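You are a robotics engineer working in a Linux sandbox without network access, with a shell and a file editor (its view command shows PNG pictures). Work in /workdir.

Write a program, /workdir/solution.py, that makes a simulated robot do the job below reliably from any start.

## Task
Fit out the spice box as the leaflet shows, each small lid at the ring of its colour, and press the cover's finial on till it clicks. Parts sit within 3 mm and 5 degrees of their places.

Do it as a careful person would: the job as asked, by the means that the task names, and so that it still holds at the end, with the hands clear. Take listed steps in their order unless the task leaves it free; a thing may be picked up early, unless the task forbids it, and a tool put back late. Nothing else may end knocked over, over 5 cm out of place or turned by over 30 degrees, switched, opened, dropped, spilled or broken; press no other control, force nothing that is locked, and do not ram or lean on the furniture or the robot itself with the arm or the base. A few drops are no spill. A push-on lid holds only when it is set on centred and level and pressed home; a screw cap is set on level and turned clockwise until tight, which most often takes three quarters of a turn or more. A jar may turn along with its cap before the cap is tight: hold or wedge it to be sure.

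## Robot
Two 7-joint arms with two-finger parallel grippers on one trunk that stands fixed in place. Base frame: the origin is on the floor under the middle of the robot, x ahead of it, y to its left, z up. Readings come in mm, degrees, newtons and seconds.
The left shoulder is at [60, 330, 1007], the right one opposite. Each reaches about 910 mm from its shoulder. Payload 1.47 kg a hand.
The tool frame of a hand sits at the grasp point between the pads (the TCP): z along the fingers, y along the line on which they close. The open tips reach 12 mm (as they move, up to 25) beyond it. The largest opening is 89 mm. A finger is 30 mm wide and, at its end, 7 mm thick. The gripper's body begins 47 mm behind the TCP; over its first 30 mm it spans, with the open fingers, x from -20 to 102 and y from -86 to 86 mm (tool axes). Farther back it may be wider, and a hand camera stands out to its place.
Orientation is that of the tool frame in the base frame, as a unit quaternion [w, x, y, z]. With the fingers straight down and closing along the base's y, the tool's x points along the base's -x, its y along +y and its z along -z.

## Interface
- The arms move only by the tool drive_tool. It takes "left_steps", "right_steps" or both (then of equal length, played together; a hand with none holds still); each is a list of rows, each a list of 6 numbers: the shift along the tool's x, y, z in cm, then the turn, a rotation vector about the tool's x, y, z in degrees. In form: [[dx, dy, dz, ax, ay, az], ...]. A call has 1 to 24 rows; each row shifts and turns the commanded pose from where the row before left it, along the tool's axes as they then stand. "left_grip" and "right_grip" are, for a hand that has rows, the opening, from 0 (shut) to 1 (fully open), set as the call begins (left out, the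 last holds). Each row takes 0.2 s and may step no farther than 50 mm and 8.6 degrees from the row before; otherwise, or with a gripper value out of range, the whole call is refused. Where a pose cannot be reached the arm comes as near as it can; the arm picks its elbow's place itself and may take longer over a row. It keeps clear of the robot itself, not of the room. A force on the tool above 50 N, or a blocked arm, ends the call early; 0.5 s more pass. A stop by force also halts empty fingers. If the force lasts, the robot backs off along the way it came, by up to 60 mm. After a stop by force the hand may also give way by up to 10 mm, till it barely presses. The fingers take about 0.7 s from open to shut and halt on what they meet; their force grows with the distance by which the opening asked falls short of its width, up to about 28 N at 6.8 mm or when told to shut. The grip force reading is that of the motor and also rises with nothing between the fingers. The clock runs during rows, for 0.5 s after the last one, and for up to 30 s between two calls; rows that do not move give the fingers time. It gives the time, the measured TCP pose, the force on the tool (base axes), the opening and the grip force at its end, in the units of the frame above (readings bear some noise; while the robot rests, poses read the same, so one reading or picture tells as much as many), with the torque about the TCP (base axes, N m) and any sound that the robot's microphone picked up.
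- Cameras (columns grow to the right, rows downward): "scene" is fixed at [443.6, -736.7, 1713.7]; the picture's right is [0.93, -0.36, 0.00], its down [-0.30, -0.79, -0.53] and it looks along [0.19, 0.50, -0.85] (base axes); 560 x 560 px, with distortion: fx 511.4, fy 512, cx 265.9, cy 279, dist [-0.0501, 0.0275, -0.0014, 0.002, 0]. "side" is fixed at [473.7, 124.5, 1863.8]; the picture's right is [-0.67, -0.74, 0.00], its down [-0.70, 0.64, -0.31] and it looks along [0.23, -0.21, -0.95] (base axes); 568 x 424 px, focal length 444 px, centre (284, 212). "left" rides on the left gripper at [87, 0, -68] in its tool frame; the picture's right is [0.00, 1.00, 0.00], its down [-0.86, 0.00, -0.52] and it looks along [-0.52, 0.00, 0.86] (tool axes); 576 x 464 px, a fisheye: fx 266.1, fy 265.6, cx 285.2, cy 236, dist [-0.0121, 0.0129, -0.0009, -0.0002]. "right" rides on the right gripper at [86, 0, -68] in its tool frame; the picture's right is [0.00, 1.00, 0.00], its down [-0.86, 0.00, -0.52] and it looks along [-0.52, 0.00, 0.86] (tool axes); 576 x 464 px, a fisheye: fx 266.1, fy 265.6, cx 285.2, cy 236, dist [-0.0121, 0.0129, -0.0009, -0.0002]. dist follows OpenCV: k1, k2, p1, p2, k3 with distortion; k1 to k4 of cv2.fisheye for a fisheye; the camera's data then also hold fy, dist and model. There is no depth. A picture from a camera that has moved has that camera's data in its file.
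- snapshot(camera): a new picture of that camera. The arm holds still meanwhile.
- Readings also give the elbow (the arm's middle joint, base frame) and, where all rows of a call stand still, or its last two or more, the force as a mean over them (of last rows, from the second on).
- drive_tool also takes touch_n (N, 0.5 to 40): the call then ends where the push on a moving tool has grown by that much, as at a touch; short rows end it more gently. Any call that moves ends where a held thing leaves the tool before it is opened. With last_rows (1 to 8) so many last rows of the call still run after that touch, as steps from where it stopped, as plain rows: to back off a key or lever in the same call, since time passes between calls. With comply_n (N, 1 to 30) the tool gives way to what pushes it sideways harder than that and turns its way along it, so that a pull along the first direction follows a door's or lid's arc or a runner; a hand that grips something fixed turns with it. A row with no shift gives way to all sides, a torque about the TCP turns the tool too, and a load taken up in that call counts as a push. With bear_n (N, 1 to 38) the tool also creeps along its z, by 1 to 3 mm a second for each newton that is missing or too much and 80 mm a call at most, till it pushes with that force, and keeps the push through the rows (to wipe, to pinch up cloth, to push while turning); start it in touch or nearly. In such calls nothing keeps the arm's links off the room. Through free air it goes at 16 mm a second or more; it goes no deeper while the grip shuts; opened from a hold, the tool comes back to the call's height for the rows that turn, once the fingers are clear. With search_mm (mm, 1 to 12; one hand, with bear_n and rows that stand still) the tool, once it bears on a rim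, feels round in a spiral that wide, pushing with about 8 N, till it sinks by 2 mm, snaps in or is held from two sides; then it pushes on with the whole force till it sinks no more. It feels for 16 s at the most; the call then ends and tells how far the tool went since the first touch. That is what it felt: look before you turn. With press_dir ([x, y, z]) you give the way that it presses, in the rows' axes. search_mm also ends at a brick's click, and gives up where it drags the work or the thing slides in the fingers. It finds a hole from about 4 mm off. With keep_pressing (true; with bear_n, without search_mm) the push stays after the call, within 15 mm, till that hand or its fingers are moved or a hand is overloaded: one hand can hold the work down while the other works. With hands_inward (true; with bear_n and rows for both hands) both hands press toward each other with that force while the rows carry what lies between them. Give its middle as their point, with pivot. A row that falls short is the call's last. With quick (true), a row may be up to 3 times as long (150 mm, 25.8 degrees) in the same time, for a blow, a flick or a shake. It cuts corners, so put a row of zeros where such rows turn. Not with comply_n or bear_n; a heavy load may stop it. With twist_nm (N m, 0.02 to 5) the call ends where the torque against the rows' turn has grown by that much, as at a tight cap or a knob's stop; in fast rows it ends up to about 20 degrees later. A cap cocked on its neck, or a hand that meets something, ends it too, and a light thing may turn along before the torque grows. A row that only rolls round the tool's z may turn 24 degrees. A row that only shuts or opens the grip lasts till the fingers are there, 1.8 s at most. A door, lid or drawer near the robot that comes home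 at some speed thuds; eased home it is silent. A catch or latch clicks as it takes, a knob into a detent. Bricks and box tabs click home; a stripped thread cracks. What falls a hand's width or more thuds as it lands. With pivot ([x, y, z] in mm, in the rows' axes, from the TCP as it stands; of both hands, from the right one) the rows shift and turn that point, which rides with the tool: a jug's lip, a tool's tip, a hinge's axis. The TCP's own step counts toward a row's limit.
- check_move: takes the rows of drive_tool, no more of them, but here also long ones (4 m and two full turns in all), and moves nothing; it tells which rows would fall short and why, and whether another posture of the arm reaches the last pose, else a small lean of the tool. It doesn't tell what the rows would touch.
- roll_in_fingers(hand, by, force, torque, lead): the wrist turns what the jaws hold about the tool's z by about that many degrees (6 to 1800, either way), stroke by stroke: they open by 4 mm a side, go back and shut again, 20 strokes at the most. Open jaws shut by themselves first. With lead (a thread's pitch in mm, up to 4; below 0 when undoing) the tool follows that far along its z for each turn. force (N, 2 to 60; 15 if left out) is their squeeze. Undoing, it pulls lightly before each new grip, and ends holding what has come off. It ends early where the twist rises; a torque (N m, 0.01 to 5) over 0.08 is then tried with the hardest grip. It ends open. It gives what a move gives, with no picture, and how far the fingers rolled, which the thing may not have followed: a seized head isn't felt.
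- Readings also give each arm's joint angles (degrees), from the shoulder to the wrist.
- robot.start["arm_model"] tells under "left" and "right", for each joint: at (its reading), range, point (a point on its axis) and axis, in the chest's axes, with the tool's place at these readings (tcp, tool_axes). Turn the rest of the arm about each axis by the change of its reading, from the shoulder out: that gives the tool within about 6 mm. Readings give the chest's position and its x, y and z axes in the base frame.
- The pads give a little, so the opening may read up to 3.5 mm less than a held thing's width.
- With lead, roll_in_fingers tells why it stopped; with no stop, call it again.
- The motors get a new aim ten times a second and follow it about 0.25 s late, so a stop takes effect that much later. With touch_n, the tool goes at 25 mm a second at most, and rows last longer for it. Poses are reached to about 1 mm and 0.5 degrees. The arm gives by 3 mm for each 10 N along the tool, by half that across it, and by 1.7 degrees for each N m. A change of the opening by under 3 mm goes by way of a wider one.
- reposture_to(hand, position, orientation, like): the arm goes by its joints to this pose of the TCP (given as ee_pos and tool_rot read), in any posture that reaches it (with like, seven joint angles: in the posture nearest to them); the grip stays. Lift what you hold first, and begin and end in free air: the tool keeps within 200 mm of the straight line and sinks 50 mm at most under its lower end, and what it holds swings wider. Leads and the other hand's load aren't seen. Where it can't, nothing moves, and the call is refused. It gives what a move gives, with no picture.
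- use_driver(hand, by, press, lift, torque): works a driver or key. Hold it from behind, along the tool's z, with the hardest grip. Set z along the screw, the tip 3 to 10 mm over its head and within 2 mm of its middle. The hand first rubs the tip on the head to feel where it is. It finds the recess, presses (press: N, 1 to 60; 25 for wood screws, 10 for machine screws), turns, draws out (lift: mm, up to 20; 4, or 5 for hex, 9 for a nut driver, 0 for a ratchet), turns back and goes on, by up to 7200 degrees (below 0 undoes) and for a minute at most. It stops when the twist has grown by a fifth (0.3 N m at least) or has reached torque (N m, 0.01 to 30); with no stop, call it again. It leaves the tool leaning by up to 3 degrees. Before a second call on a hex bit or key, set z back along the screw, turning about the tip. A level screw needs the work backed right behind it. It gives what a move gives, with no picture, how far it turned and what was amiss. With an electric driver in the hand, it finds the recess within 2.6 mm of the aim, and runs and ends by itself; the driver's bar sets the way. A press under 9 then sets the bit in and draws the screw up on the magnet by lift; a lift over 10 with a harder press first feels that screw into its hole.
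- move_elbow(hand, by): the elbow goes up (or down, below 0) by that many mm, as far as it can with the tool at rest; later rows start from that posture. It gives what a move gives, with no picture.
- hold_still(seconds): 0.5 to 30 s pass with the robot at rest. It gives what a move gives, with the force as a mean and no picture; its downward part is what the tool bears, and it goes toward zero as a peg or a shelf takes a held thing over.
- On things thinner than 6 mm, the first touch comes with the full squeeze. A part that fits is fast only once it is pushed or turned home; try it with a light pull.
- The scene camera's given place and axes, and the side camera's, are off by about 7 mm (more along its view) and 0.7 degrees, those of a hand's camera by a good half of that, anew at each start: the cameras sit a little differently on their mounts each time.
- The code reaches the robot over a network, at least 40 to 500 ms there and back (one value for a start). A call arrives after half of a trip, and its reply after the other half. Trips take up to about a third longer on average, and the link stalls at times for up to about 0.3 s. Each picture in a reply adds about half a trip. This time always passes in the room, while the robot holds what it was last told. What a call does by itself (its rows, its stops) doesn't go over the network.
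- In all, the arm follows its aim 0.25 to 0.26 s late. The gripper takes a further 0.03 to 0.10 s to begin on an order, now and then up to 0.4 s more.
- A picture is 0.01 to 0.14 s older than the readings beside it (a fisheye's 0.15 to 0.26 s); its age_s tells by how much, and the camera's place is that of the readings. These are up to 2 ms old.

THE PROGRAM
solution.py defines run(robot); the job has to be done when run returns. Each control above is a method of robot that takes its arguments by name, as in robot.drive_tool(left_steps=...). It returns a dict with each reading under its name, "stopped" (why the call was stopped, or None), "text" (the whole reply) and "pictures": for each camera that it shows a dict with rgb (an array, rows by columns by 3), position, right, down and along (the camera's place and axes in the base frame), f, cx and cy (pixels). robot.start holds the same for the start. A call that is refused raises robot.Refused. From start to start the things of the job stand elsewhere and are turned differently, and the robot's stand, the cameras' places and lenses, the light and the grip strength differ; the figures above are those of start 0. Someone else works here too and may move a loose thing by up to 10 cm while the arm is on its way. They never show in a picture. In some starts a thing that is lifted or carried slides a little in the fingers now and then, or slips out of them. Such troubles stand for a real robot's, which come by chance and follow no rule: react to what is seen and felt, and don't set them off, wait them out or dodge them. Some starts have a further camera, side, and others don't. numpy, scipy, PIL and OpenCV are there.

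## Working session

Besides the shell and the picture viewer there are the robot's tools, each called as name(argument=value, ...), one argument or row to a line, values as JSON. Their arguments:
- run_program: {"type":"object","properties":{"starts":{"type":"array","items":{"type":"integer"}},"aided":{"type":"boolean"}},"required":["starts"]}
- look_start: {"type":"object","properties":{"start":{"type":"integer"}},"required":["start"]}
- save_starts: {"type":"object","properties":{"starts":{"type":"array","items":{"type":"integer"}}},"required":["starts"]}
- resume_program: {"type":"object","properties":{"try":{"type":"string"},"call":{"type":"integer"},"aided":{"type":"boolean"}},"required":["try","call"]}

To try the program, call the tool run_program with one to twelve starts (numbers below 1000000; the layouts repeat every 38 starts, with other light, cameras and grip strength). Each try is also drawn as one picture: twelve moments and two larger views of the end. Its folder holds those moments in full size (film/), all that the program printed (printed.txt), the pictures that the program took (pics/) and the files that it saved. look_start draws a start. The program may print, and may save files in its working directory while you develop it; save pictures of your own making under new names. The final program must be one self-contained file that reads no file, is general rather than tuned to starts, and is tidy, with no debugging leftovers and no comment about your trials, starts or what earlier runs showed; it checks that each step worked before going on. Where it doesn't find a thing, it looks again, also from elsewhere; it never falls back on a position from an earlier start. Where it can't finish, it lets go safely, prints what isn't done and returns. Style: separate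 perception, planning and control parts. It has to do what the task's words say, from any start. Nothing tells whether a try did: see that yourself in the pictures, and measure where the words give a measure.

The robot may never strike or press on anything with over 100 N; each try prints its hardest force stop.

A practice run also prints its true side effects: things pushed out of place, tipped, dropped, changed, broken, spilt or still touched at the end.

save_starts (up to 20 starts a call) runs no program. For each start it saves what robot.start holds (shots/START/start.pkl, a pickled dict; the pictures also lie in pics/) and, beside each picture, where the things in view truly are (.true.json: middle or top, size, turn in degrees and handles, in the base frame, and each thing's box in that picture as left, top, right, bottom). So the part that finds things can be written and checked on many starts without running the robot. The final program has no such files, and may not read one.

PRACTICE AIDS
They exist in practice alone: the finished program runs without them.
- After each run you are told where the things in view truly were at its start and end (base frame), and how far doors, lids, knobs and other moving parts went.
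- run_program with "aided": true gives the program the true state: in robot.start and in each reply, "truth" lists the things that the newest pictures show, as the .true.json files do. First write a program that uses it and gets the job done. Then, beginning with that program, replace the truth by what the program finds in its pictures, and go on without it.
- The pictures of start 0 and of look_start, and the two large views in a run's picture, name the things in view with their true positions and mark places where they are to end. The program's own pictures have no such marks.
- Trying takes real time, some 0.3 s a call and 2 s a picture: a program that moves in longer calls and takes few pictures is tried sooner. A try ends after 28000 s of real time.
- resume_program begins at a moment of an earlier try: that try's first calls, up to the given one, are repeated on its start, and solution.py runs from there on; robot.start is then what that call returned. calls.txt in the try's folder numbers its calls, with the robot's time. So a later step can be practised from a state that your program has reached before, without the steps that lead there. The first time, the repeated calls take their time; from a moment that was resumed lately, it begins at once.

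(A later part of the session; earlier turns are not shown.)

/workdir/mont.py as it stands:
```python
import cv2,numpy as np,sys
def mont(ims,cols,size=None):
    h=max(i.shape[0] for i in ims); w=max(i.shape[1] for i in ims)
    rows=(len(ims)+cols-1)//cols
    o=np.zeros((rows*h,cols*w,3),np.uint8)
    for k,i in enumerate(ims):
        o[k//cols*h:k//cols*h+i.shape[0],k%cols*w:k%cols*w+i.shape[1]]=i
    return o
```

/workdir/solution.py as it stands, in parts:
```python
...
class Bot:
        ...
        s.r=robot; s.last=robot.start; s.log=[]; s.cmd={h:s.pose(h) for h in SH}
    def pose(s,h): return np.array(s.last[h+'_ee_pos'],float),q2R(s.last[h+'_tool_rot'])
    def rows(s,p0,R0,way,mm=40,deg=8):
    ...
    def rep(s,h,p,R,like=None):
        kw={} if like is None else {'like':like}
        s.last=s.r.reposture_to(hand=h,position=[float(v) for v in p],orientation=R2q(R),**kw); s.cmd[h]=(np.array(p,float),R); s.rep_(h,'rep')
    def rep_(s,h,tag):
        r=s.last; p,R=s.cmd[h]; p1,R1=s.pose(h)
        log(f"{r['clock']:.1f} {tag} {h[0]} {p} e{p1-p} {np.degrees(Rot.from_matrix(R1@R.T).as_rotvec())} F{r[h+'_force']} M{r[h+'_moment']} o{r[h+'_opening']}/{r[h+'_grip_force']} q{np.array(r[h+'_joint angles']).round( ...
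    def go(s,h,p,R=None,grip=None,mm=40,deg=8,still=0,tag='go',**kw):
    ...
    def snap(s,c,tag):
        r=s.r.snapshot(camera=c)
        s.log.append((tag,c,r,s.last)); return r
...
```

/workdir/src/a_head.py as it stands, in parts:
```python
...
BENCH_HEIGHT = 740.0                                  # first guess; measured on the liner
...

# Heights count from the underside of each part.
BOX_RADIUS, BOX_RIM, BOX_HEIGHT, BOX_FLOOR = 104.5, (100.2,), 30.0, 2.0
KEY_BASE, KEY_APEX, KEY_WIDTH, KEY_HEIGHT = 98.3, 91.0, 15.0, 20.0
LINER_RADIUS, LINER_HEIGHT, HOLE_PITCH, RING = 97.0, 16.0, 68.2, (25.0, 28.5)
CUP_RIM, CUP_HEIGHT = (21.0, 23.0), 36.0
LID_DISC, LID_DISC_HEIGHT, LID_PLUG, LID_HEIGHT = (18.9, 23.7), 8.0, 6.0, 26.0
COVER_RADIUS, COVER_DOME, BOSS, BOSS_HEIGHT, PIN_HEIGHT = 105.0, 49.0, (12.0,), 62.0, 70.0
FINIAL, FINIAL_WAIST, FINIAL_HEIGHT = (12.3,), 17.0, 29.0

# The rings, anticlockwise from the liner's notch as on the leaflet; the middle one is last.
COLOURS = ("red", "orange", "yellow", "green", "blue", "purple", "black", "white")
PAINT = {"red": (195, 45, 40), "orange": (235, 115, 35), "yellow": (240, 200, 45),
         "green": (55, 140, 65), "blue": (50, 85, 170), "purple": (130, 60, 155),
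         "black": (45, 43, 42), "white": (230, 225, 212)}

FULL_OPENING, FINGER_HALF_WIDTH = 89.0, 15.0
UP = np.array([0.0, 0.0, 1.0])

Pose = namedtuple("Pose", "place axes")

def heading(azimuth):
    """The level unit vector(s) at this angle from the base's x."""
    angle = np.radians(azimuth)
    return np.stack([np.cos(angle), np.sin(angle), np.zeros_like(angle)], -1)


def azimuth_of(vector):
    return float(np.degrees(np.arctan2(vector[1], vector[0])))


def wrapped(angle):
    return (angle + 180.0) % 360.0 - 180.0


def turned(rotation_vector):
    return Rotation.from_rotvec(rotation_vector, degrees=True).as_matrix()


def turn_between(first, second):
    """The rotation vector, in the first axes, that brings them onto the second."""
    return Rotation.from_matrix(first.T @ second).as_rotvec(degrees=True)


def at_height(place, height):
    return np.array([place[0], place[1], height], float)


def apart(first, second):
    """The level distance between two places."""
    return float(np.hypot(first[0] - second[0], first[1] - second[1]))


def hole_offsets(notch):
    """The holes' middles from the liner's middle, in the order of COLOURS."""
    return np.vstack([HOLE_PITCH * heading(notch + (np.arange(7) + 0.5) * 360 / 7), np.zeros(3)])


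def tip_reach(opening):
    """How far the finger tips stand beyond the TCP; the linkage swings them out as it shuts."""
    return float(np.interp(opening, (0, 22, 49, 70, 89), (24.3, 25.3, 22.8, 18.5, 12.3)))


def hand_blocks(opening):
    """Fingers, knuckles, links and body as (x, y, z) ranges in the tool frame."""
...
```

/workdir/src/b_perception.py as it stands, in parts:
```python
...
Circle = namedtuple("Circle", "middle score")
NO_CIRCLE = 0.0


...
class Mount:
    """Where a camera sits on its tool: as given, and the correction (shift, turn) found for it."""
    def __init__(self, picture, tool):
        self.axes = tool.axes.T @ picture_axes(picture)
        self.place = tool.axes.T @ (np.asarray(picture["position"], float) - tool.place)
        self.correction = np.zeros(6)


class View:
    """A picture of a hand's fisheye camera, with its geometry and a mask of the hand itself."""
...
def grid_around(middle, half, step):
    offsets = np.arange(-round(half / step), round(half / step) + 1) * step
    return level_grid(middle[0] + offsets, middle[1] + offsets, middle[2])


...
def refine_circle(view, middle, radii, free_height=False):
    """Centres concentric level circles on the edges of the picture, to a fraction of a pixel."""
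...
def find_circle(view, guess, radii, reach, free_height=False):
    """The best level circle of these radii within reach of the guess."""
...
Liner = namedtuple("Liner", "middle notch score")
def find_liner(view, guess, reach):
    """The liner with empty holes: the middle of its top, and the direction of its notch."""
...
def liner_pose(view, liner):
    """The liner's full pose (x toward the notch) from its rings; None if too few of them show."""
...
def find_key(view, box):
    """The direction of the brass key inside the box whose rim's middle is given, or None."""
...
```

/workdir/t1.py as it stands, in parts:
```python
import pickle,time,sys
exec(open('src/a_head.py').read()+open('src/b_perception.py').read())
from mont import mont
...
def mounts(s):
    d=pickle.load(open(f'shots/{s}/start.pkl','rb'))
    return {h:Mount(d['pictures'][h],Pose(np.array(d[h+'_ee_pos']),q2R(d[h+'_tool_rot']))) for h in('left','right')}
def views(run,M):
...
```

```bash
cd /workdir; python3 - <<'EOF'
import re
s=open('src/a_head.py').read()
old=s[s.index('# Heights count from'):s.index('# The rings, anticlockwise')]
new='''# Heights count from the underside of each part.
BOX_RADIUS, BOX_RIM, BOX_HEIGHT, BOX_FLOOR = 104.5, (98.3, 100.3), 30.0, 2.0
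KEY_BASE, KEY_APEX, KEY_WIDTH, KEY_HEIGHT = 98.3, 91.0, 15.0, 20.0
LINER_RADIUS, LINER_HEIGHT, HOLE_PITCH, RING = 97.0, 16.0, 68.2, (25.0, 28.5)
WEB_RADIUS, WEB_WIDTH, WEB_OPENING = 61.4, 15.0, 38.0  # the wood between two outer holes

# A round part: the circles that it is known by and their height; how high, how wide and from
# what opening it is pinched; the height of its underside once it is seated, and how far above
# that it begins to engage.
Kind = namedtuple("Kind", "name radius height mark mark_height pinch width opening seat lead")
CUP = Kind("cup", 23.0, 36.0, (21.0, 23.0), 36.0, 25.0, 46.0, 66.0, 2.0, 16.0)
LID = Kind("lid", 23.7, 26.0, (18.9, 23.7), 8.0, 13.0, 14.0, 40.0, 32.0, 6.0)
COVER = Kind("cover", 105.0, 70.0, (12.0,), 61.0, 52.5, 24.0, 50.0, 20.0, 10.0)
FINIAL = Kind("finial", 12.3, 29.0, (12.3,), 16.0, 9.0, 24.6, 50.0, 82.0, 8.0)

'''
s=s.replace(old,new)
s=s.replace('''FULL_OPENING, FINGER_HALF_WIDTH = 89.0, 15.0
''','''FULL_OPENING, FINGER_HALF_WIDTH = 89.0, 15.0
SHOULDERS = {"left": (60.0, 330.0, 0.0), "right": (60.0, -330.0, 0.0)}    # from the chest
ARM_LENGTH, WRIST_OFFSET, HAND_LENGTH = 649.0, 76.0, 247.0
''')
s=s.replace('''def apart(first''','''def raised(pose, height):
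    return Pose(pose.place + height * UP, pose.axes)


def apart(first''')
open('src/a_head.py','w').write(s)
s=open('src/b_perception.py').read()
s=s.replace('NO_CIRCLE = 0.0\n','')
open('src/b_perception.py','w').write(s)
EOF
cat > src/c_planning.py <<'EOF'


# ======================================================================================
# Planning
# ======================================================================================

Obstacle = namedtuple("Obstacle", "top radius")        # an upright cylinder; top is its top's middle


def hand_axes(azimuth, tilt):
    """Fingers down and leaning toward the azimuth, closing level, with the camera on top."""
    ahead, angle = heading(azimuth), np.radians(tilt)
    x, z = np.cos(angle) * ahead + np.sin(angle) * UP, np.sin(angle) * ahead - np.cos(angle) * UP
    return np.column_stack([x, np.cross(z, x), z])


def pinch_pose(corner, azimuth, tilt, width):
    """The pose at which the lower corners of the fingers flank a point."""
    axes = hand_axes(azimuth, tilt)
    return Pose(corner - axes @ (-FINGER_HALF_WIDTH, 0.0, tip_reach(width)), axes)


def spare_reach(shoulder, pose):
    """How much farther the arm could stretch at this pose."""
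    wrist = pose.place - HAND_LENGTH * pose.axes[:, 2] - shoulder
    along = wrist @ pose.axes[:, 2]
    return ARM_LENGTH - np.hypot(along, np.linalg.norm(wrist - along * pose.axes[:, 2]) - WRIST_OFFSET)


def viewing_pose(shoulder, camera, eye, swing=0.0, tilt=35.0):
    """The pose that brings the camera to the eye point, or as near as the arm reaches with ease."""
    outward = azimuth_of(eye - shoulder)
    axes = hand_axes(outward + swing, tilt)
    poses = (Pose(eye - axes @ camera - back * heading(outward), axes) for back in range(0, 600, 5))
    return next(pose for pose in poses if spare_reach(shoulder, pose) > 20)


def clearance(pose, opening, obstacles):
    """The least gap between the hand and the obstacles."""
    points = np.vstack([np.stack(np.meshgrid(*(np.linspace(*span, 5) for span in block)), -1).reshape(-1, 3)
                        for block in hand_blocks(opening)]) @ pose.axes.T + pose.place
    return min((np.maximum(np.linalg.norm(points[:, :2] - top[:2], axis=1) - radius, points[:, 2] - top[2]).min()
                for top, radius in obstacles), default=np.inf)


def best_pinch(shoulder, corner, tilt, width, opening, obstacles):
    """The cost and the pose of the pinch that best keeps clear of the obstacles and of a stretched arm."""
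    def cost(swing, pose):
        reach = spare_reach(shoulder, pose)
        gap = clearance(pose, opening, obstacles)
        return (abs(swing) / 10 + 2 * max(0, 10 - gap) + 20 * max(0, 1 - gap)
                + max(0, 30 - reach) / 2 + (np.inf if reach < 3 else 0))

    outward = azimuth_of(corner - shoulder)
    poses = {swing: pinch_pose(corner, outward + swing, tilt, width) for swing in range(-70, 71, 10)}
    return min(((cost(*item), item[1]) for item in poses.items()), key=lambda option: option[0])


def way_over(start, goal, height):
    """Up, across and down, with the TCP no lower than the height on the way across."""
    ends = [Pose(at_height(end.place, max(end.place[2], height)), end.axes) for end in (start, goal)]
    return ends + [goal]


def rows_along(start, way, pace):
    """The rows of drive_tool for straight legs through the poses, with a short halt at each corner."""
    rows = []
    for goal in way:
        shift, turn = goal.place - start.place, turn_between(start.axes, goal.axes)
        count = int(np.ceil(max(np.linalg.norm(shift) / pace, np.linalg.norm(turn) / 8.0) - 1e-6))
        if count and rows:
            rows.append(np.zeros(6))
        for k in range(count):
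            rows.append(np.r_[(start.axes @ turned(turn * k / count)).T @ shift / 10, turn] / count)
        start = goal
    return [row.tolist() for row in rows]


def free_spot(near, radius, obstacles, usable):
    """The usable place nearest to the given one where a part has room all round, or None."""
    spots = grid_around(near, 300, 15).reshape(-1, 3)
    for spot in sorted(spots, key=lambda spot: apart(spot, near)):
        if all(apart(spot, top) > radius + other + 25 for top, other in obstacles) and usable(spot):
            return spot
    return None
EOF
cat > src/d_control.py <<'EOF'


# ======================================================================================
# Control
# ======================================================================================

STILL = [0.0] * 6
ELBOW_UP = [0, -10, 0, 135, 0, 10, 0]
FAST, CARRYING = 45.0, 25.0                            # mm a row


class Trouble(Exception):
    """A step did not work; the message tells what is amiss."""


class Slipped(Trouble):
    """The part is no longer between the fingers."""


class Arm:
    """One arm with its gripper and its camera. Both arms share the newest readings."""

    def __init__(self, robot, side, readings):
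        self.robot, self.side, self.readings = robot, side, readings
        self.shoulder = np.array(readings["chest position"]) + SHOULDERS[side] @ np.array(readings["chest axes"])
        self.mount = Mount(readings["pictures"][side], self.pose)
        self.load = None                               # the width of what the fingers should hold

    @property
    def pose(self):
        quaternion = np.roll(self.readings[f"{self.side}_tool_rot"], -1)
        return Pose(np.array(self.readings[f"{self.side}_ee_pos"], float), Rotation.from_quat(quaternion).as_matrix())

    @property
    def opening(self):
        return self.readings[f"{self.side}_opening"]

    def _drive(self, rows, **options):
        """Plays the rows; returns why they were stopped, or None."""
        for first in range(0, len(rows), 24):
            self.readings.update(self.robot.drive_tool(**{f"{self.side}_steps": rows[first:first + 24]}, **options))
            if self.load and (self.opening < self.load - 5 or "left the tool" in (self.readings["stopped"] or "")):
                self.load = None
                raise Slipped("it slipped out of the fingers")
            if self.readings["stopped"]:
                return self.readings["stopped"]
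        return None

    def move(self, *way, pace=FAST, opening=None, rest=0, **options):
        """Goes straight through the poses; returns why it was stopped, or None."""
        if opening is not None:
            options[f"{self.side}_grip"] = opening / FULL_OPENING
        return self._drive(rows_along(self.pose, way, pace) + [STILL] * rest, **options)

    def travel(self, goal, height, opening=None):
        """Goes to the pose by way of the height and comes to rest there."""
        for extra in (0, 0, 50):
            way = way_over(self.pose, goal, height + extra)
            stopped = self.move(*way, pace=CARRYING if self.load else FAST, opening=opening, rest=2)
            if not stopped and np.linalg.norm(self.pose.place - goal.place) < 8:
                return
        raise Trouble(f"the {self.side} arm can't get to {goal.place.round()}")

    def steady(self, goal):
        """Trims the pose by the readings; the joints' friction leaves it a little off."""
        for _ in range(4):
            if apart(self.pose.place, goal.place) < 0.35 and abs(self.pose.place[2] - goal.place[2]) < 1.5:
                return
            self.move(goal, pace=10, rest=1)

    def lower(self, goal, force, pace=5.0):
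        """Goes down till the pose or a touch; returns how far above the pose it ended."""
        over = Pose(at_height(goal.place, self.pose.place[2]), goal.axes)
        self.move(over, goal, pace=pace, touch_n=force, rest=1)
        return self.pose.place[2] - goal.place[2]

    def pinch(self, width):
        """Shuts the fingers; tells whether something about that wide is between them."""
        self.move(opening=0.0, rest=1)
        self.load = self.opening if abs(self.opening - width) < 4.5 else None
        return self.load is not None

    def release(self, opening):
        self.load = None
        self.move(opening=opening, rest=1)

    def turn_over(self, pose):
        """Brings the hand to a pose in free air by way of the joints, with the elbow up."""
        quaternion = np.roll(Rotation.from_matrix(pose.axes).as_quat(), 1)
        self.readings.update(self.robot.reposture_to(
            hand=self.side, position=pose.place.tolist(), orientation=quaternion.tolist(), like=ELBOW_UP))

    def look(self):
        picture = self.robot.snapshot(camera=self.side)["pictures"][self.side]
        return View(picture, self.mount, self.pose.place, self.opening)
EOF
cat > src/e_job.py <<'EOF'


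# ======================================================================================
# The job
# ======================================================================================

PARKING = {"left": Pose(np.array([430.0, 520.0, 1020.0]), hand_axes(20, 35)),
           "right": Pose(np.array([470.0, -480.0, 1020.0]), hand_axes(-15, 35))}


class Job:
    def __init__(self, robot):
        readings = dict(robot.start)
        self.left, self.right = (Arm(robot, side, readings) for side in ("left", "right"))
        self.bench = BENCH_HEIGHT
        self.liner = None

    def level(self, place, height):
        return at_height(place, self.bench + height)

    def travel(self, arm, goal, opening=None, height=112.0):
        arm.travel(goal, self.bench + height, opening)

    def look_from(self, arm, eye, swing=0.0, tilt=35.0):
        self.travel(arm, viewing_pose(arm.shoulder, arm.mount.place, eye, swing, tilt), None if arm.load else FULL_OPENING)
        return arm.look()

    def look_at(self, arm, place, height=200.0, back=30.0, swing=0.0, tilt=35.0):
        eye = self.level(place, height) - back * heading(azimuth_of(place - arm.shoulder) + swing)
        return self.look_from(arm, eye, swing, tilt)

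    def park(self, arm):
        self.travel(arm, PARKING[arm.side], FULL_OPENING, 180.0)

    def get_ready(self):
        for arm in (self.left, self.right):
            arm.move(Pose(PARKING[arm.side].place, arm.pose.axes))
            arm.turn_over(PARKING[arm.side])

    def calibrate(self, arm, liner):
        views = [self.look_at(arm, liner.middle, 200, back, swing, tilt)
                 for back, swing, tilt in ((30, 0, 32), (50, 45, 35), (70, 0, 55), (50, -45, 35))]
        arm.mount.correction, liner, miss = calibrate(views, [find_liner(view, liner.middle, 130) for view in views])
        trace("calibrated", arm.mount.correction, liner, miss)  #dbg
        return liner

    def fit_liner(self):
        arm = self.left
        view = self.look_from(arm, self.level((770, 130), 260))
        liner = find_liner(view, self.level((830, 130), LINER_HEIGHT), 150)
        trace("liner", liner)  #dbg
        liner = self.calibrate(arm, liner)
        self.bench = liner.middle[2] - LINER_HEIGHT
        box = find_circle(self.look_from(arm, self.level((740, -130), 260)), self.level((770, -150), BOX_HEIGHT), BOX_RIM, 150)
        trace("box", box)  #dbg
        view = self.look_at(arm, box.middle, 190, 0, 0, 42)
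        box = find_circle(view, box.middle, BOX_RIM, 15)
        key = find_key(view, box.middle)
        trace("box", box, key, refine_circle(view, box.middle, BOX_RIM, True))  #dbg
        liner = find_liner(self.look_at(arm, liner.middle, 190, 50), liner.middle, 130)
        view = arm.look()
        rest = liner_pose(view, liner)
        trace("liner", liner, rest.place, turn_between(np.eye(3), rest.axes))  #dbg
        liner = Liner(self.level(rest.place, LINER_HEIGHT), azimuth_of(rest.axes[:, 0]), liner.score)
        web = liner.notch + 3 * 360 / 7
        pose = pinch_pose(liner.middle + WEB_RADIUS * heading(web) - 9 * UP, web + 180, 42, WEB_WIDTH)
        trace("reach", spare_reach(arm.shoulder, pose))  #dbg
        self.travel(arm, raised(pose, 20), WEB_OPENING)
        arm.lower(pose, 4)
        arm.pinch(WEB_WIDTH)
        held_at = arm.pose
        arm.look()
        arm.move(raised(arm.pose, 48), pace=10, rest=2)
        held = liner_pose(arm.look(), liner._replace(middle=liner.middle + arm.pose.place - held_at.place))
        trace("held", held.place, turn_between(turned(liner.notch * UP), held.axes))  #dbg
        tool = arm.pose
        turn = turned(key * UP) @ held.axes.T
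        seat = Pose(self.level(box.middle, BOX_FLOOR + LINER_HEIGHT) + turn @ (tool.place - held.place), turn @ tool.axes)
        trace("reach", spare_reach(arm.shoulder, seat))  #dbg
        self.travel(arm, raised(seat, 36), height=seat.place[2] - self.bench + 46)
        held = liner_pose(arm.look(), Liner(self.level(box.middle, BOX_FLOOR + LINER_HEIGHT + 36), key, 0))
        trace("held", held.place, turn_between(turned(key * UP), held.axes))  #dbg
        tool = arm.pose
        turn = turned(key * UP) @ held.axes.T
        seat = Pose(self.level(box.middle, BOX_FLOOR + LINER_HEIGHT) + turn @ (tool.place - held.place), turn @ tool.axes)
        arm.steady(raised(seat, 32))
        gap = arm.lower(raised(seat, -2), 4, 3) - 2
        trace("gap", gap)  #dbg
        arm.look()
        arm.release(WEB_OPENING)
        view = self.look_at(arm, box.middle, 190, 0, 0, 42)
        self.liner = find_liner(view, self.level(box.middle, BOX_FLOOR + LINER_HEIGHT), 30)
        pose = liner_pose(view, self.liner)
        trace("seated", pose.place, turn_between(np.eye(3), pose.axes))  #dbg
        self.park(arm)

    def survey(self):
        self.liner = self.calibrate(self.right, self.liner)
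        self.bench = self.liner.middle[2] - LINER_HEIGHT - BOX_FLOOR
        for y in (230, 70, -90, -250, -410, -570):
            self.look_from(self.right, self.level((610, y), 260))


def run(robot):
    job = Job(robot)
    job.get_ready()
    job.fit_liner()
    job.survey()
EOF
cat > dev/wrap.py <<'EOF'


# ---- development wrapper ----
import pickle as _pickle, traceback as _tb, time as _time
np.set_printoptions(suppress=True, precision=2, linewidth=220)
_LOG = None
def trace(*a):
    print("   #", *[round(x, 2) if isinstance(x, float) else x for x in a], file=_LOG, flush=True)
class _Spy:
    def __init__(s, robot):
        s._r = robot; s.start = robot.start; s.Refused = robot.Refused; s.n = 0; s.shots = []; s.last = robot.start; s.truth = []
    def __getattr__(s, name):
        f = getattr(s._r, name)
        def call(**kw):
            s.n += 1
            r = f(**kw)
            if name == "snapshot":
                c = kw["camera"]
                s.shots.append((s.n, c, {k: v for k, v in r["pictures"][c].items() if k != "rgb"}, s.last[c + "_ee_pos"], s.last[c + "_opening"], r.get("truth")))
                print(s.n, "snap", c, file=_LOG, flush=True)
            else:
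                s.last = r
                h = kw.get("hand") or ("left" if "left_steps" in kw else "right")
                o = {k: (round(v, 2) if isinstance(v, float) else v) for k, v in kw.items() if "steps" not in k and k not in ("hand", "position", "orientation", "like", "press_dir")}
                extra = {k: v for k, v in r.items() if k not in _KNOWN and "allow" not in k}
                print(s.n, r["clock"], h[0], len(kw.get(h + "_steps", ())), o or "", r[h + "_ee_pos"], "F", r[h + "_force"], "o", r[h + "_opening"], r[h + "_grip_force"],
                      np.array(r[h + "_joint angles"]).round().astype(int), (r["stopped"] or "").replace("stopped in ", "")[:75], extra or "", file=_LOG, flush=True)
                if "search_mm" in kw or "bear_n" in kw: print("      ", [l for l in r["text"].split("\n") if l.split(":")[0] not in _KNOWN and "allow" not in l], file=_LOG, flush=True)
            return r
        return call
_KNOWN = {"stopped", "text", "clock", "chest position", "chest axes", "truth", "pictures"} | {h + "_" + k for h in ("left", "right") for k in ("ee_pos", "tool_rot", "force", "mean force", "moment", "opening", "grip_force", "joint angles", "elbow")}
_run = run
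def run(robot):
    global _LOG
    _LOG = open("log.txt", "w"); spy = _Spy(robot); t = _time.time()
    try:
        _run(spy)
    except Exception:
        _tb.print_exc(); _tb.print_exc(file=_LOG)
    print("real", round(_time.time() - t), "cpu", round(_time.process_time()), "clock", spy.last["clock"], "calls", spy.n)
    _LOG.close()
    _pickle.dump(({k: v for k, v in robot.start.items() if k != "pictures"}, {c: {k: v for k, v in p.items() if k != "rgb"} for c, p in robot.start["pictures"].items()}, spy.shots), open("shots.pkl", "wb"))
EOF
cat > build.py <<'EOF'
import sys,glob
s=''.join(open(f).read() for f in sorted(glob.glob('/workdir/src/*.py')))
if 'final' in sys.argv:
    s=''.join(l for l in s.splitlines(True) if not l.rstrip().endswith('#dbg'))
else:
    for f in sys.argv[1:]: s+=open(f).read()
    s+=open('/workdir/dev/wrap.py').read()
compile(s,'solution.py','exec')
open('/workdir/solution.py','w').write(s); print(len(s.splitlines()),'lines')
EOF
python3 build.py
```

```text
727 lines
```

run_program(
  starts=[0],
  aided=true,
)

```text
start 0: the program ran to its end; ended at 46 s after 27 calls; force stops 0; side effects: none; picture: runs/007_start0/film.png
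truly, at the start (base frame, mm): spice box middle [770.0, -150.0, 755.0], turned -90.0 degrees; wooden liner middle [873.0, 129.0, 748.0], turned -64.0 degrees; spice cup middle [584.0, 243.0, 758.0], turned -67.0 degrees; white cup lid middle [655.0, -383.0, 753.0], turned -85.0 degrees; spice cup middle [570.0, 164.0, 758.0], turned -79.0 degrees; red cup lid middle [578.0, -459.0, 753.0], turned -105.0 degrees; spice cup middle [569.0, 88.0, 758.0], turned -95.0 degrees; orange cup lid middle [660.0, -570.0, 753.0], turned -93.0 degrees; spice cup middle [588.0, 17.0, 758.0], turned -87.0 degrees; yellow cup lid middle [568.0, -285.0, 753.0], turned -93.0 degrees; spice cup middle [661.0, 248.0, 758.0], turned -91.0 degrees; green cup lid middle [657.0, -479.0, 753.0], turned -80.0 degrees; spice cup middle [684.0, 172.0, 758.0], turned -112.0 degrees; blue cup lid middle [578.0, -566.0, 753.0], turned -62.0 degrees; spice cup middle [699.0, 72.0, 758.0], turned -74.0 degrees; purple cup lid middle [568.0, -373.0, 753.0], turned -93.0 degrees
truly, at the end (base frame, mm): spice box middle [770.0, -150.0, 755.0], turned -90.0 degrees; wooden liner middle [868.0, 141.0, 748.0], turned -55.0 degrees; spice cup middle [584.0, 243.0, 758.0], turned -67.0 degrees; white cup lid middle [655.0, -383.0, 753.0], turned -85.0 degrees; spice cup middle [570.0, 164.0, 758.0], turned -79.0 degrees; red cup lid middle [578.0, -459.0, 753.0], turned -105.0 degrees; spice cup middle [569.0, 88.0, 758.0], turned -95.0 degrees; orange cup lid middle [660.0, -570.0, 753.0], turned -93.0 degrees; spice cup middle [588.0, 17.0, 758.0], turned -87.0 degrees; yellow cup lid middle [568.0, -285.0, 753.0], turned -93.0 degrees; spice cup middle [661.0, 248.0, 758.0], turned -91.0 degrees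; green cup lid middle [657.0, -479.0, 753.0], turned -80.0 degrees; spice cup middle [684.0, 172.0, 758.0], turned -112.0 degrees; blue cup lid middle [578.0, -566.0, 753.0], turned -62.0 degrees; spice cup middle [699.0, 72.0, 758.0], turned -74.0 degrees; purple cup lid middle [568.0, -373.0, 753.0], turned -93.0 degrees
Traceback (most recent call last):
  File "solution.py", line 722, in run
    _run(spy)
    ~~~~^^^^^
  File "solution.py", line 684, in run
    job.fit_liner()
    ~~~~~~~~~~~~~^^
  File "solution.py", line 652, in fit_liner
    trace("held", held.place, turn_between(turned(liner.notch * UP), held.axes))  #dbg
                  ^^^^^^^^^^
AttributeError: 'NoneType' object has no attribute 'place'
real 56 cpu 5 clock 45.9 calls 27
```

```bash
cd /workdir; cat runs/007_start0/log.txt | cut -c1-220; wc -l src/*; python3 -c "
import cv2,glob
from mont import mont
ims=[cv2.imread(f) for f in sorted(glob.glob('runs/007_start0/pics/*left.png'))[-6:]]
cv2.imwrite('v/a.png',mont(ims,3))"
```

```text
1 2.4 l 9  [432.0, 519.5, 1018.8] F [-0.2, -0.3, 0.0] o 88.8 0.0 [  58  -42  -65  118  -38   84 -175]  
2 6.4 l 0  [429.7, 520.7, 1019.4] F [-0.2, 1.1, 0.5] o 88.8 0.0 [-22 -35  -6 154   4  26 -11]  
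3 8.1 r 6  [471.0, -482.1, 1018.9] F [-0.7, 1.0, 0.4] o 88.9 0.0 [  74  -47  -69  113  -43   88 -166]  
4 11.9 r 0  [470.1, -480.4, 1019.9] F [0.9, 0.2, 0.6] o 88.9 0.0 [-16 -30  -5 150   3  25  -8]  
5 15.3 l 14 {'left_grip': 1.0} [740.5, 138.4, 890.4] F [-0.5, 0.6, -0.9] o 88.8 0.1 [  2  33  14 100 -25  14  19]  
6 snap left
   # liner Liner(middle=array([881., 127., 756.]), notch=np.float64(25.5), score=0.8816874027252197)
7 17.5 l 6 {'left_grip': 1.0} [816.2, 144.5, 836.8] F [-0.4, -0.2, -0.3] o 88.8 0.0 [  3  53  14  74 -23  23  13]  
8 snap left
9 20.6 l 12 {'left_grip': 1.0} [809.1, 86.5, 834.7] F [-0.3, 0.1, 0.1] o 88.8 0.0 [ 29  63 -11  52 -26  47  69]  
10 snap left
11 23.6 l 12 {'left_grip': 1.0} [819.2, 140.6, 828.6] F [-0.1, -1.0, 0.0] o 88.8 0.1 [ 23  57 -23  82 -44 -20  56]  
12 snap left
13 26.8 l 12 {'left_grip': 1.0} [837.2, 197.2, 834.0] F [-0.6, 0.5, 0.3] o 88.8 0.1 [-22  79  65  50 -42  51 -43]  
14 snap left
   # calibrated [-6.41 -0.78  3.7  -0.24  0.18 -0.98] Liner(middle=array([874.01, 128.88, 755.92]), notch=np.float64(26.427612624645043), score=0.8708959817886353) 0.26
15 32.2 l 12 {'left_grip': 1.0} [710.1, -112.5, 892.6] F [-0.7, 0.6, -1.1] o 88.8 0.0 [  6  58  45  70 -58  35  29]  
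16 snap left
   # box Circle(middle=array([ 770.7 , -149.3 ,  769.92]), score=0.7088279128074646)
17 34.2 l 6 {'left_grip': 1.0} [756.8, -139.5, 822.5] F [0.5, 0.0, -0.4] o 88.8 0.0 [ 15  73  38  52 -62  25  29]  
18 snap left
   # box Circle(middle=array([ 770.56, -151.36,  769.92]), score=0.7225104570388794) 1.04 [ 769.88 -150.92  770.88]
19 37.6 l 13 {'left_grip': 1.0} [794.3, 151.2, 823.0] F [0.7, -0.4, -0.8] o 88.8 0.0 [-14  56  35  81 -61  23  37]  
20 snap left
21 snap left
   # liner Liner(middle=array([874.01, 128.88, 755.92]), notch=np.float64(25.5), score=0.9370689988136292) [874.14 129.26 755.41] [-0.02  0.1  26.39]
   # reach 83.8
22 41.0 l 10 {'left_grip': 0.43} [808.2, 124.0, 795.5] F [0.2, 0.0, -0.1] o 38.5 0.1 [  2  57  19  75 -76  21  74]  
23 42.9 l 7 {'touch_n': 4} [807.8, 130.5, 776.4] F [0.3, 0.5, -0.9] o 38.5 0.0 [  1  59  19  74 -79  20  76]  
24 44.1 l 1 {'left_grip': 0.0} [808.4, 129.8, 779.8] F [0.6, -0.8, 3.7] o 10.1 28.5 [  1  59  19  74 -79  20  76]  
25 snap left
26 45.9 l 7  [808.2, 131.7, 820.3] F [1.0, 0.4, 0.1] o 0.0 20.6 [  0  54  21  77 -74  22  71] row 6 (left hand): the held thing left the tool; the commanded pose is now  {'stopped in row 6 (left hand)': 'the held thing l
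27 snap left
Traceback (most recent call last):
  File "solution.py", line 722, in run
    _run(spy)
    ~~~~^^^^^
  File "solution.py", line 684, in run
    job.fit_liner()
    ~~~~~~~~~~~~~^^
  File "solution.py", line 652, in fit_liner
    trace("held", held.place, turn_between(turned(liner.notch * UP), held.axes))  #dbg
                  ^^^^^^^^^^
AttributeError: 'NoneType' object has no attribute 'place'
  109 src/a_head.py
  288 src/b_perception.py
   85 src/c_planning.py
   95 src/d_control.py
  108 src/e_job.py
  685 total
```

View /workdir/v/a.png

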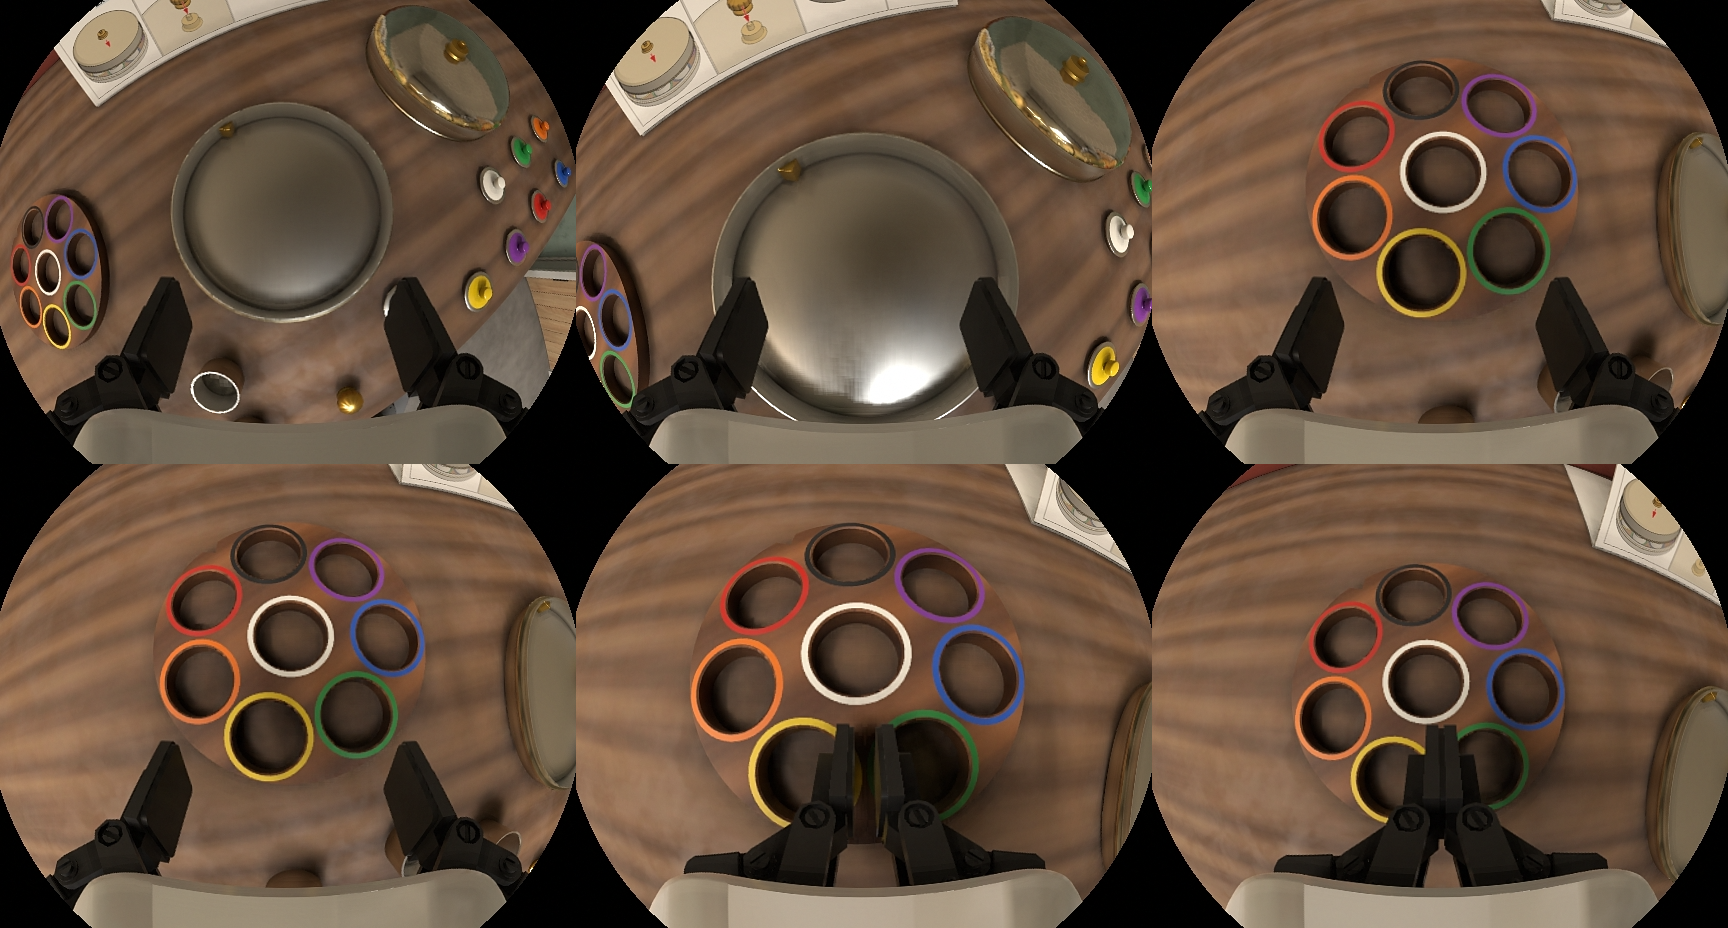

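```bash
cd /workdir; python3 - <<'EOF'
s=open('dev/wrap.py').read()
s=s.replace('''                extra = {k: v''','''                if name == "reposture_to": s.cmd[h] = Pose(np.array(kw["position"]), Rotation.from_quat(np.roll(kw["orientation"], -1)).as_matrix())
                now = Pose(np.array(r[h + "_ee_pos"]), Rotation.from_quat(np.roll(r[h + "_tool_rot"], -1)).as_matrix())
                if h not in s.cmd or r["stopped"] or "bear_n" in kw: s.cmd[h] = now
                else:
                    for row in kw.get(h + "_steps", ()): p, A = s.cmd[h]; s.cmd[h] = Pose(p + A @ row[:3] * 10, A @ turned(row[3:]))
                o = {k.split("_")[-1] if "grip" in k else k: v for k, v in o.items()}
                err = "n" + str((now.place - s.cmd[h].place).round(1)) + str((s.cmd[h].axes @ turn_between(s.cmd[h].axes, now.axes)).round(1))
                extra = {k: v''').replace('''r[h + "_ee_pos"], "F"''','''r[h + "_ee_pos"], err, "F"''').replace('s.truth = []','s.cmd = {}').replace('and "allow" not in k}','and "allow" not in k and not k.startswith("stopped")}')
s+='''
def resumed(robot, left=None, right=None):
    import copy
    robot.start = dict(robot.start)
    robot.start["pictures"] = {c: robot.snapshot(camera=c)["pictures"][c] for c in ("left", "right")}
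    job = Job(robot)
    if left is not None: job.left.mount.correction = np.array(left, float)
    if right is not None: job.right.mount.correction = np.array(right, float)
    return job
'''
s=s.replace('_pickle.dump(({k: v for k, v in robot.start.items() if k != "pictures"}, {c: {k: v for k, v in p.items() if k != "rgb"} for c, p in robot.start["pictures"].items()}','_pickle.dump(({k: v for k, v in spy.start.items() if k != "pictures"}, {c: {k: v for k, v in p.items() if k != "rgb"} for c, p in spy.start["pictures"].items()}')
open('dev/wrap.py','w').write(s)
EOF
cat > dev/x1.py <<'EOF'

def run(robot):
    job = resumed(robot, [-6.41, -0.78, 3.7, -0.24, 0.18, -0.98]); arm = job.left
    liner = Liner(np.array([874., 129, 756]), 26, 1)
    for mode, depth, tilt in (("A", 8, 42), ("A", 11, 42), ("A", 15, 42), ("B", 8, 42), ("B", 12, 42), ("B", 15.5, 42), ("C", 7, 42), ("C", 11, 42)):
        view = job.look_at(arm, liner.middle, 190, 50)
        liner = find_liner(view, liner.middle, 100); rest = liner_pose(view, liner)
        liner = Liner(job.level(rest.place, 16), azimuth_of(rest.axes[:, 0]), 1)
        holes = liner.middle + hole_offsets(liner.notch)
        pairs = [(k, (k + 1) % 7) for k in range(7)] if mode == "A" else [(k, (k + 2) % 7) for k in range(7)] if mode == "B" else [(k, 7) for k in range(7)] + [(7, k) for k in range(7)]
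        out = azimuth_of(liner.middle - arm.shoulder)
        i, j = min(pairs, key=lambda p: abs(wrapped(azimuth_of(holes[p[0]] - holes[p[1]]) - 90 - out)))
        az = azimuth_of(holes[i] - holes[j]) - 90; width = apart(holes[i], holes[j]) - 47
        t = np.tan(np.radians(tilt))
        pose = pinch_pose((holes[i] + holes[j]) / 2 - depth * UP - heading(az) * depth * (1 / t - t) / 2, az, tilt, width)
        trace("=====", mode, depth, tilt, i, j, az, width, pose.place, spare_reach(arm.shoulder, pose))
        job.travel(arm, raised(pose, 22), min(width + 24, 89), 60)
        arm.steady(raised(pose, 22))
        arm.lower(pose, 4)
        arm.move(opening=0, rest=1)
        at = arm.pose
        arm.move(raised(at, 30), pace=5, rest=2)
        for k in range(2):
            view = arm.look()
            best = None
            for dz in (30, 20, 10, 0):
                held = liner_pose(view, liner._replace(middle=liner.middle + dz * UP))
                if held: trace("held", held.place - liner.middle, turn_between(turned(liner.notch * UP), held.axes), arm.opening); break
            if arm.opening < width - 5: break
            if k == 0: arm.move(rest=20)
        if arm.opening > width - 5: arm.lower(at, 4)
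        arm.release(min(width + 24, 89))
EOF
python3 build.py dev/x1.py
```

```text
775 lines
```

resume_program(
  try="007_start0",
  call=7,
)

```text
start 0: the program ran to its end; ended at 163 s after 96 calls; force stops 0; side effects: none; picture: runs/008_start0/film.png
truly, at the start (base frame, mm): spice box middle [770.0, -150.0, 755.0], turned -90.0 degrees; wooden liner middle [873.0, 129.0, 748.0], turned -64.0 degrees; spice cup middle [584.0, 243.0, 758.0], turned -67.0 degrees; white cup lid middle [655.0, -383.0, 753.0], turned -85.0 degrees; spice cup middle [570.0, 164.0, 758.0], turned -79.0 degrees; red cup lid middle [578.0, -459.0, 753.0], turned -105.0 degrees; spice cup middle [569.0, 88.0, 758.0], turned -95.0 degrees; orange cup lid middle [660.0, -570.0, 753.0], turned -93.0 degrees; spice cup middle [588.0, 17.0, 758.0], turned -87.0 degrees; yellow cup lid middle [568.0, -285.0, 753.0], turned -93.0 degrees; spice cup middle [661.0, 248.0, 758.0], turned -91.0 degrees; green cup lid middle [657.0, -479.0, 753.0], turned -80.0 degrees; spice cup middle [684.0, 172.0, 758.0], turned -112.0 degrees; blue cup lid middle [578.0, -566.0, 753.0], turned -62.0 degrees; spice cup middle [699.0, 72.0, 758.0], turned -74.0 degrees; purple cup lid middle [568.0, -373.0, 753.0], turned -93.0 degrees
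truly, at the end (base frame, mm): spice box middle [770.0, -150.0, 755.0], turned -90.0 degrees; wooden liner middle [856.0, 151.0, 748.0], turned -45.0 degrees; spice cup middle [584.0, 243.0, 758.0], turned -67.0 degrees; white cup lid middle [655.0, -383.0, 753.0], turned -85.0 degrees; spice cup middle [570.0, 164.0, 758.0], turned -79.0 degrees; red cup lid middle [578.0, -459.0, 753.0], turned -105.0 degrees; spice cup middle [569.0, 88.0, 758.0], turned -95.0 degrees; orange cup lid middle [660.0, -570.0, 753.0], turned -93.0 degrees; spice cup middle [588.0, 17.0, 758.0], turned -87.0 degrees; yellow cup lid middle [568.0, -285.0, 753.0], turned -93.0 degrees; spice cup middle [661.0, 248.0, 758.0], turned -91.0 degrees; green cup lid middle [657.0, -479.0, 753.0], turned -80.0 degrees; spice cup middle [684.0, 172.0, 758.0], turned -112.0 degrees; blue cup lid middle [578.0, -566.0, 753.0], turned -62.0 degrees; spice cup middle [699.0, 72.0, 758.0], turned -74.0 degrees; purple cup lid middle [568.0, -373.0, 753.0], turned -93.0 degrees
real 161 cpu 12 clock 163.4 calls 96
```

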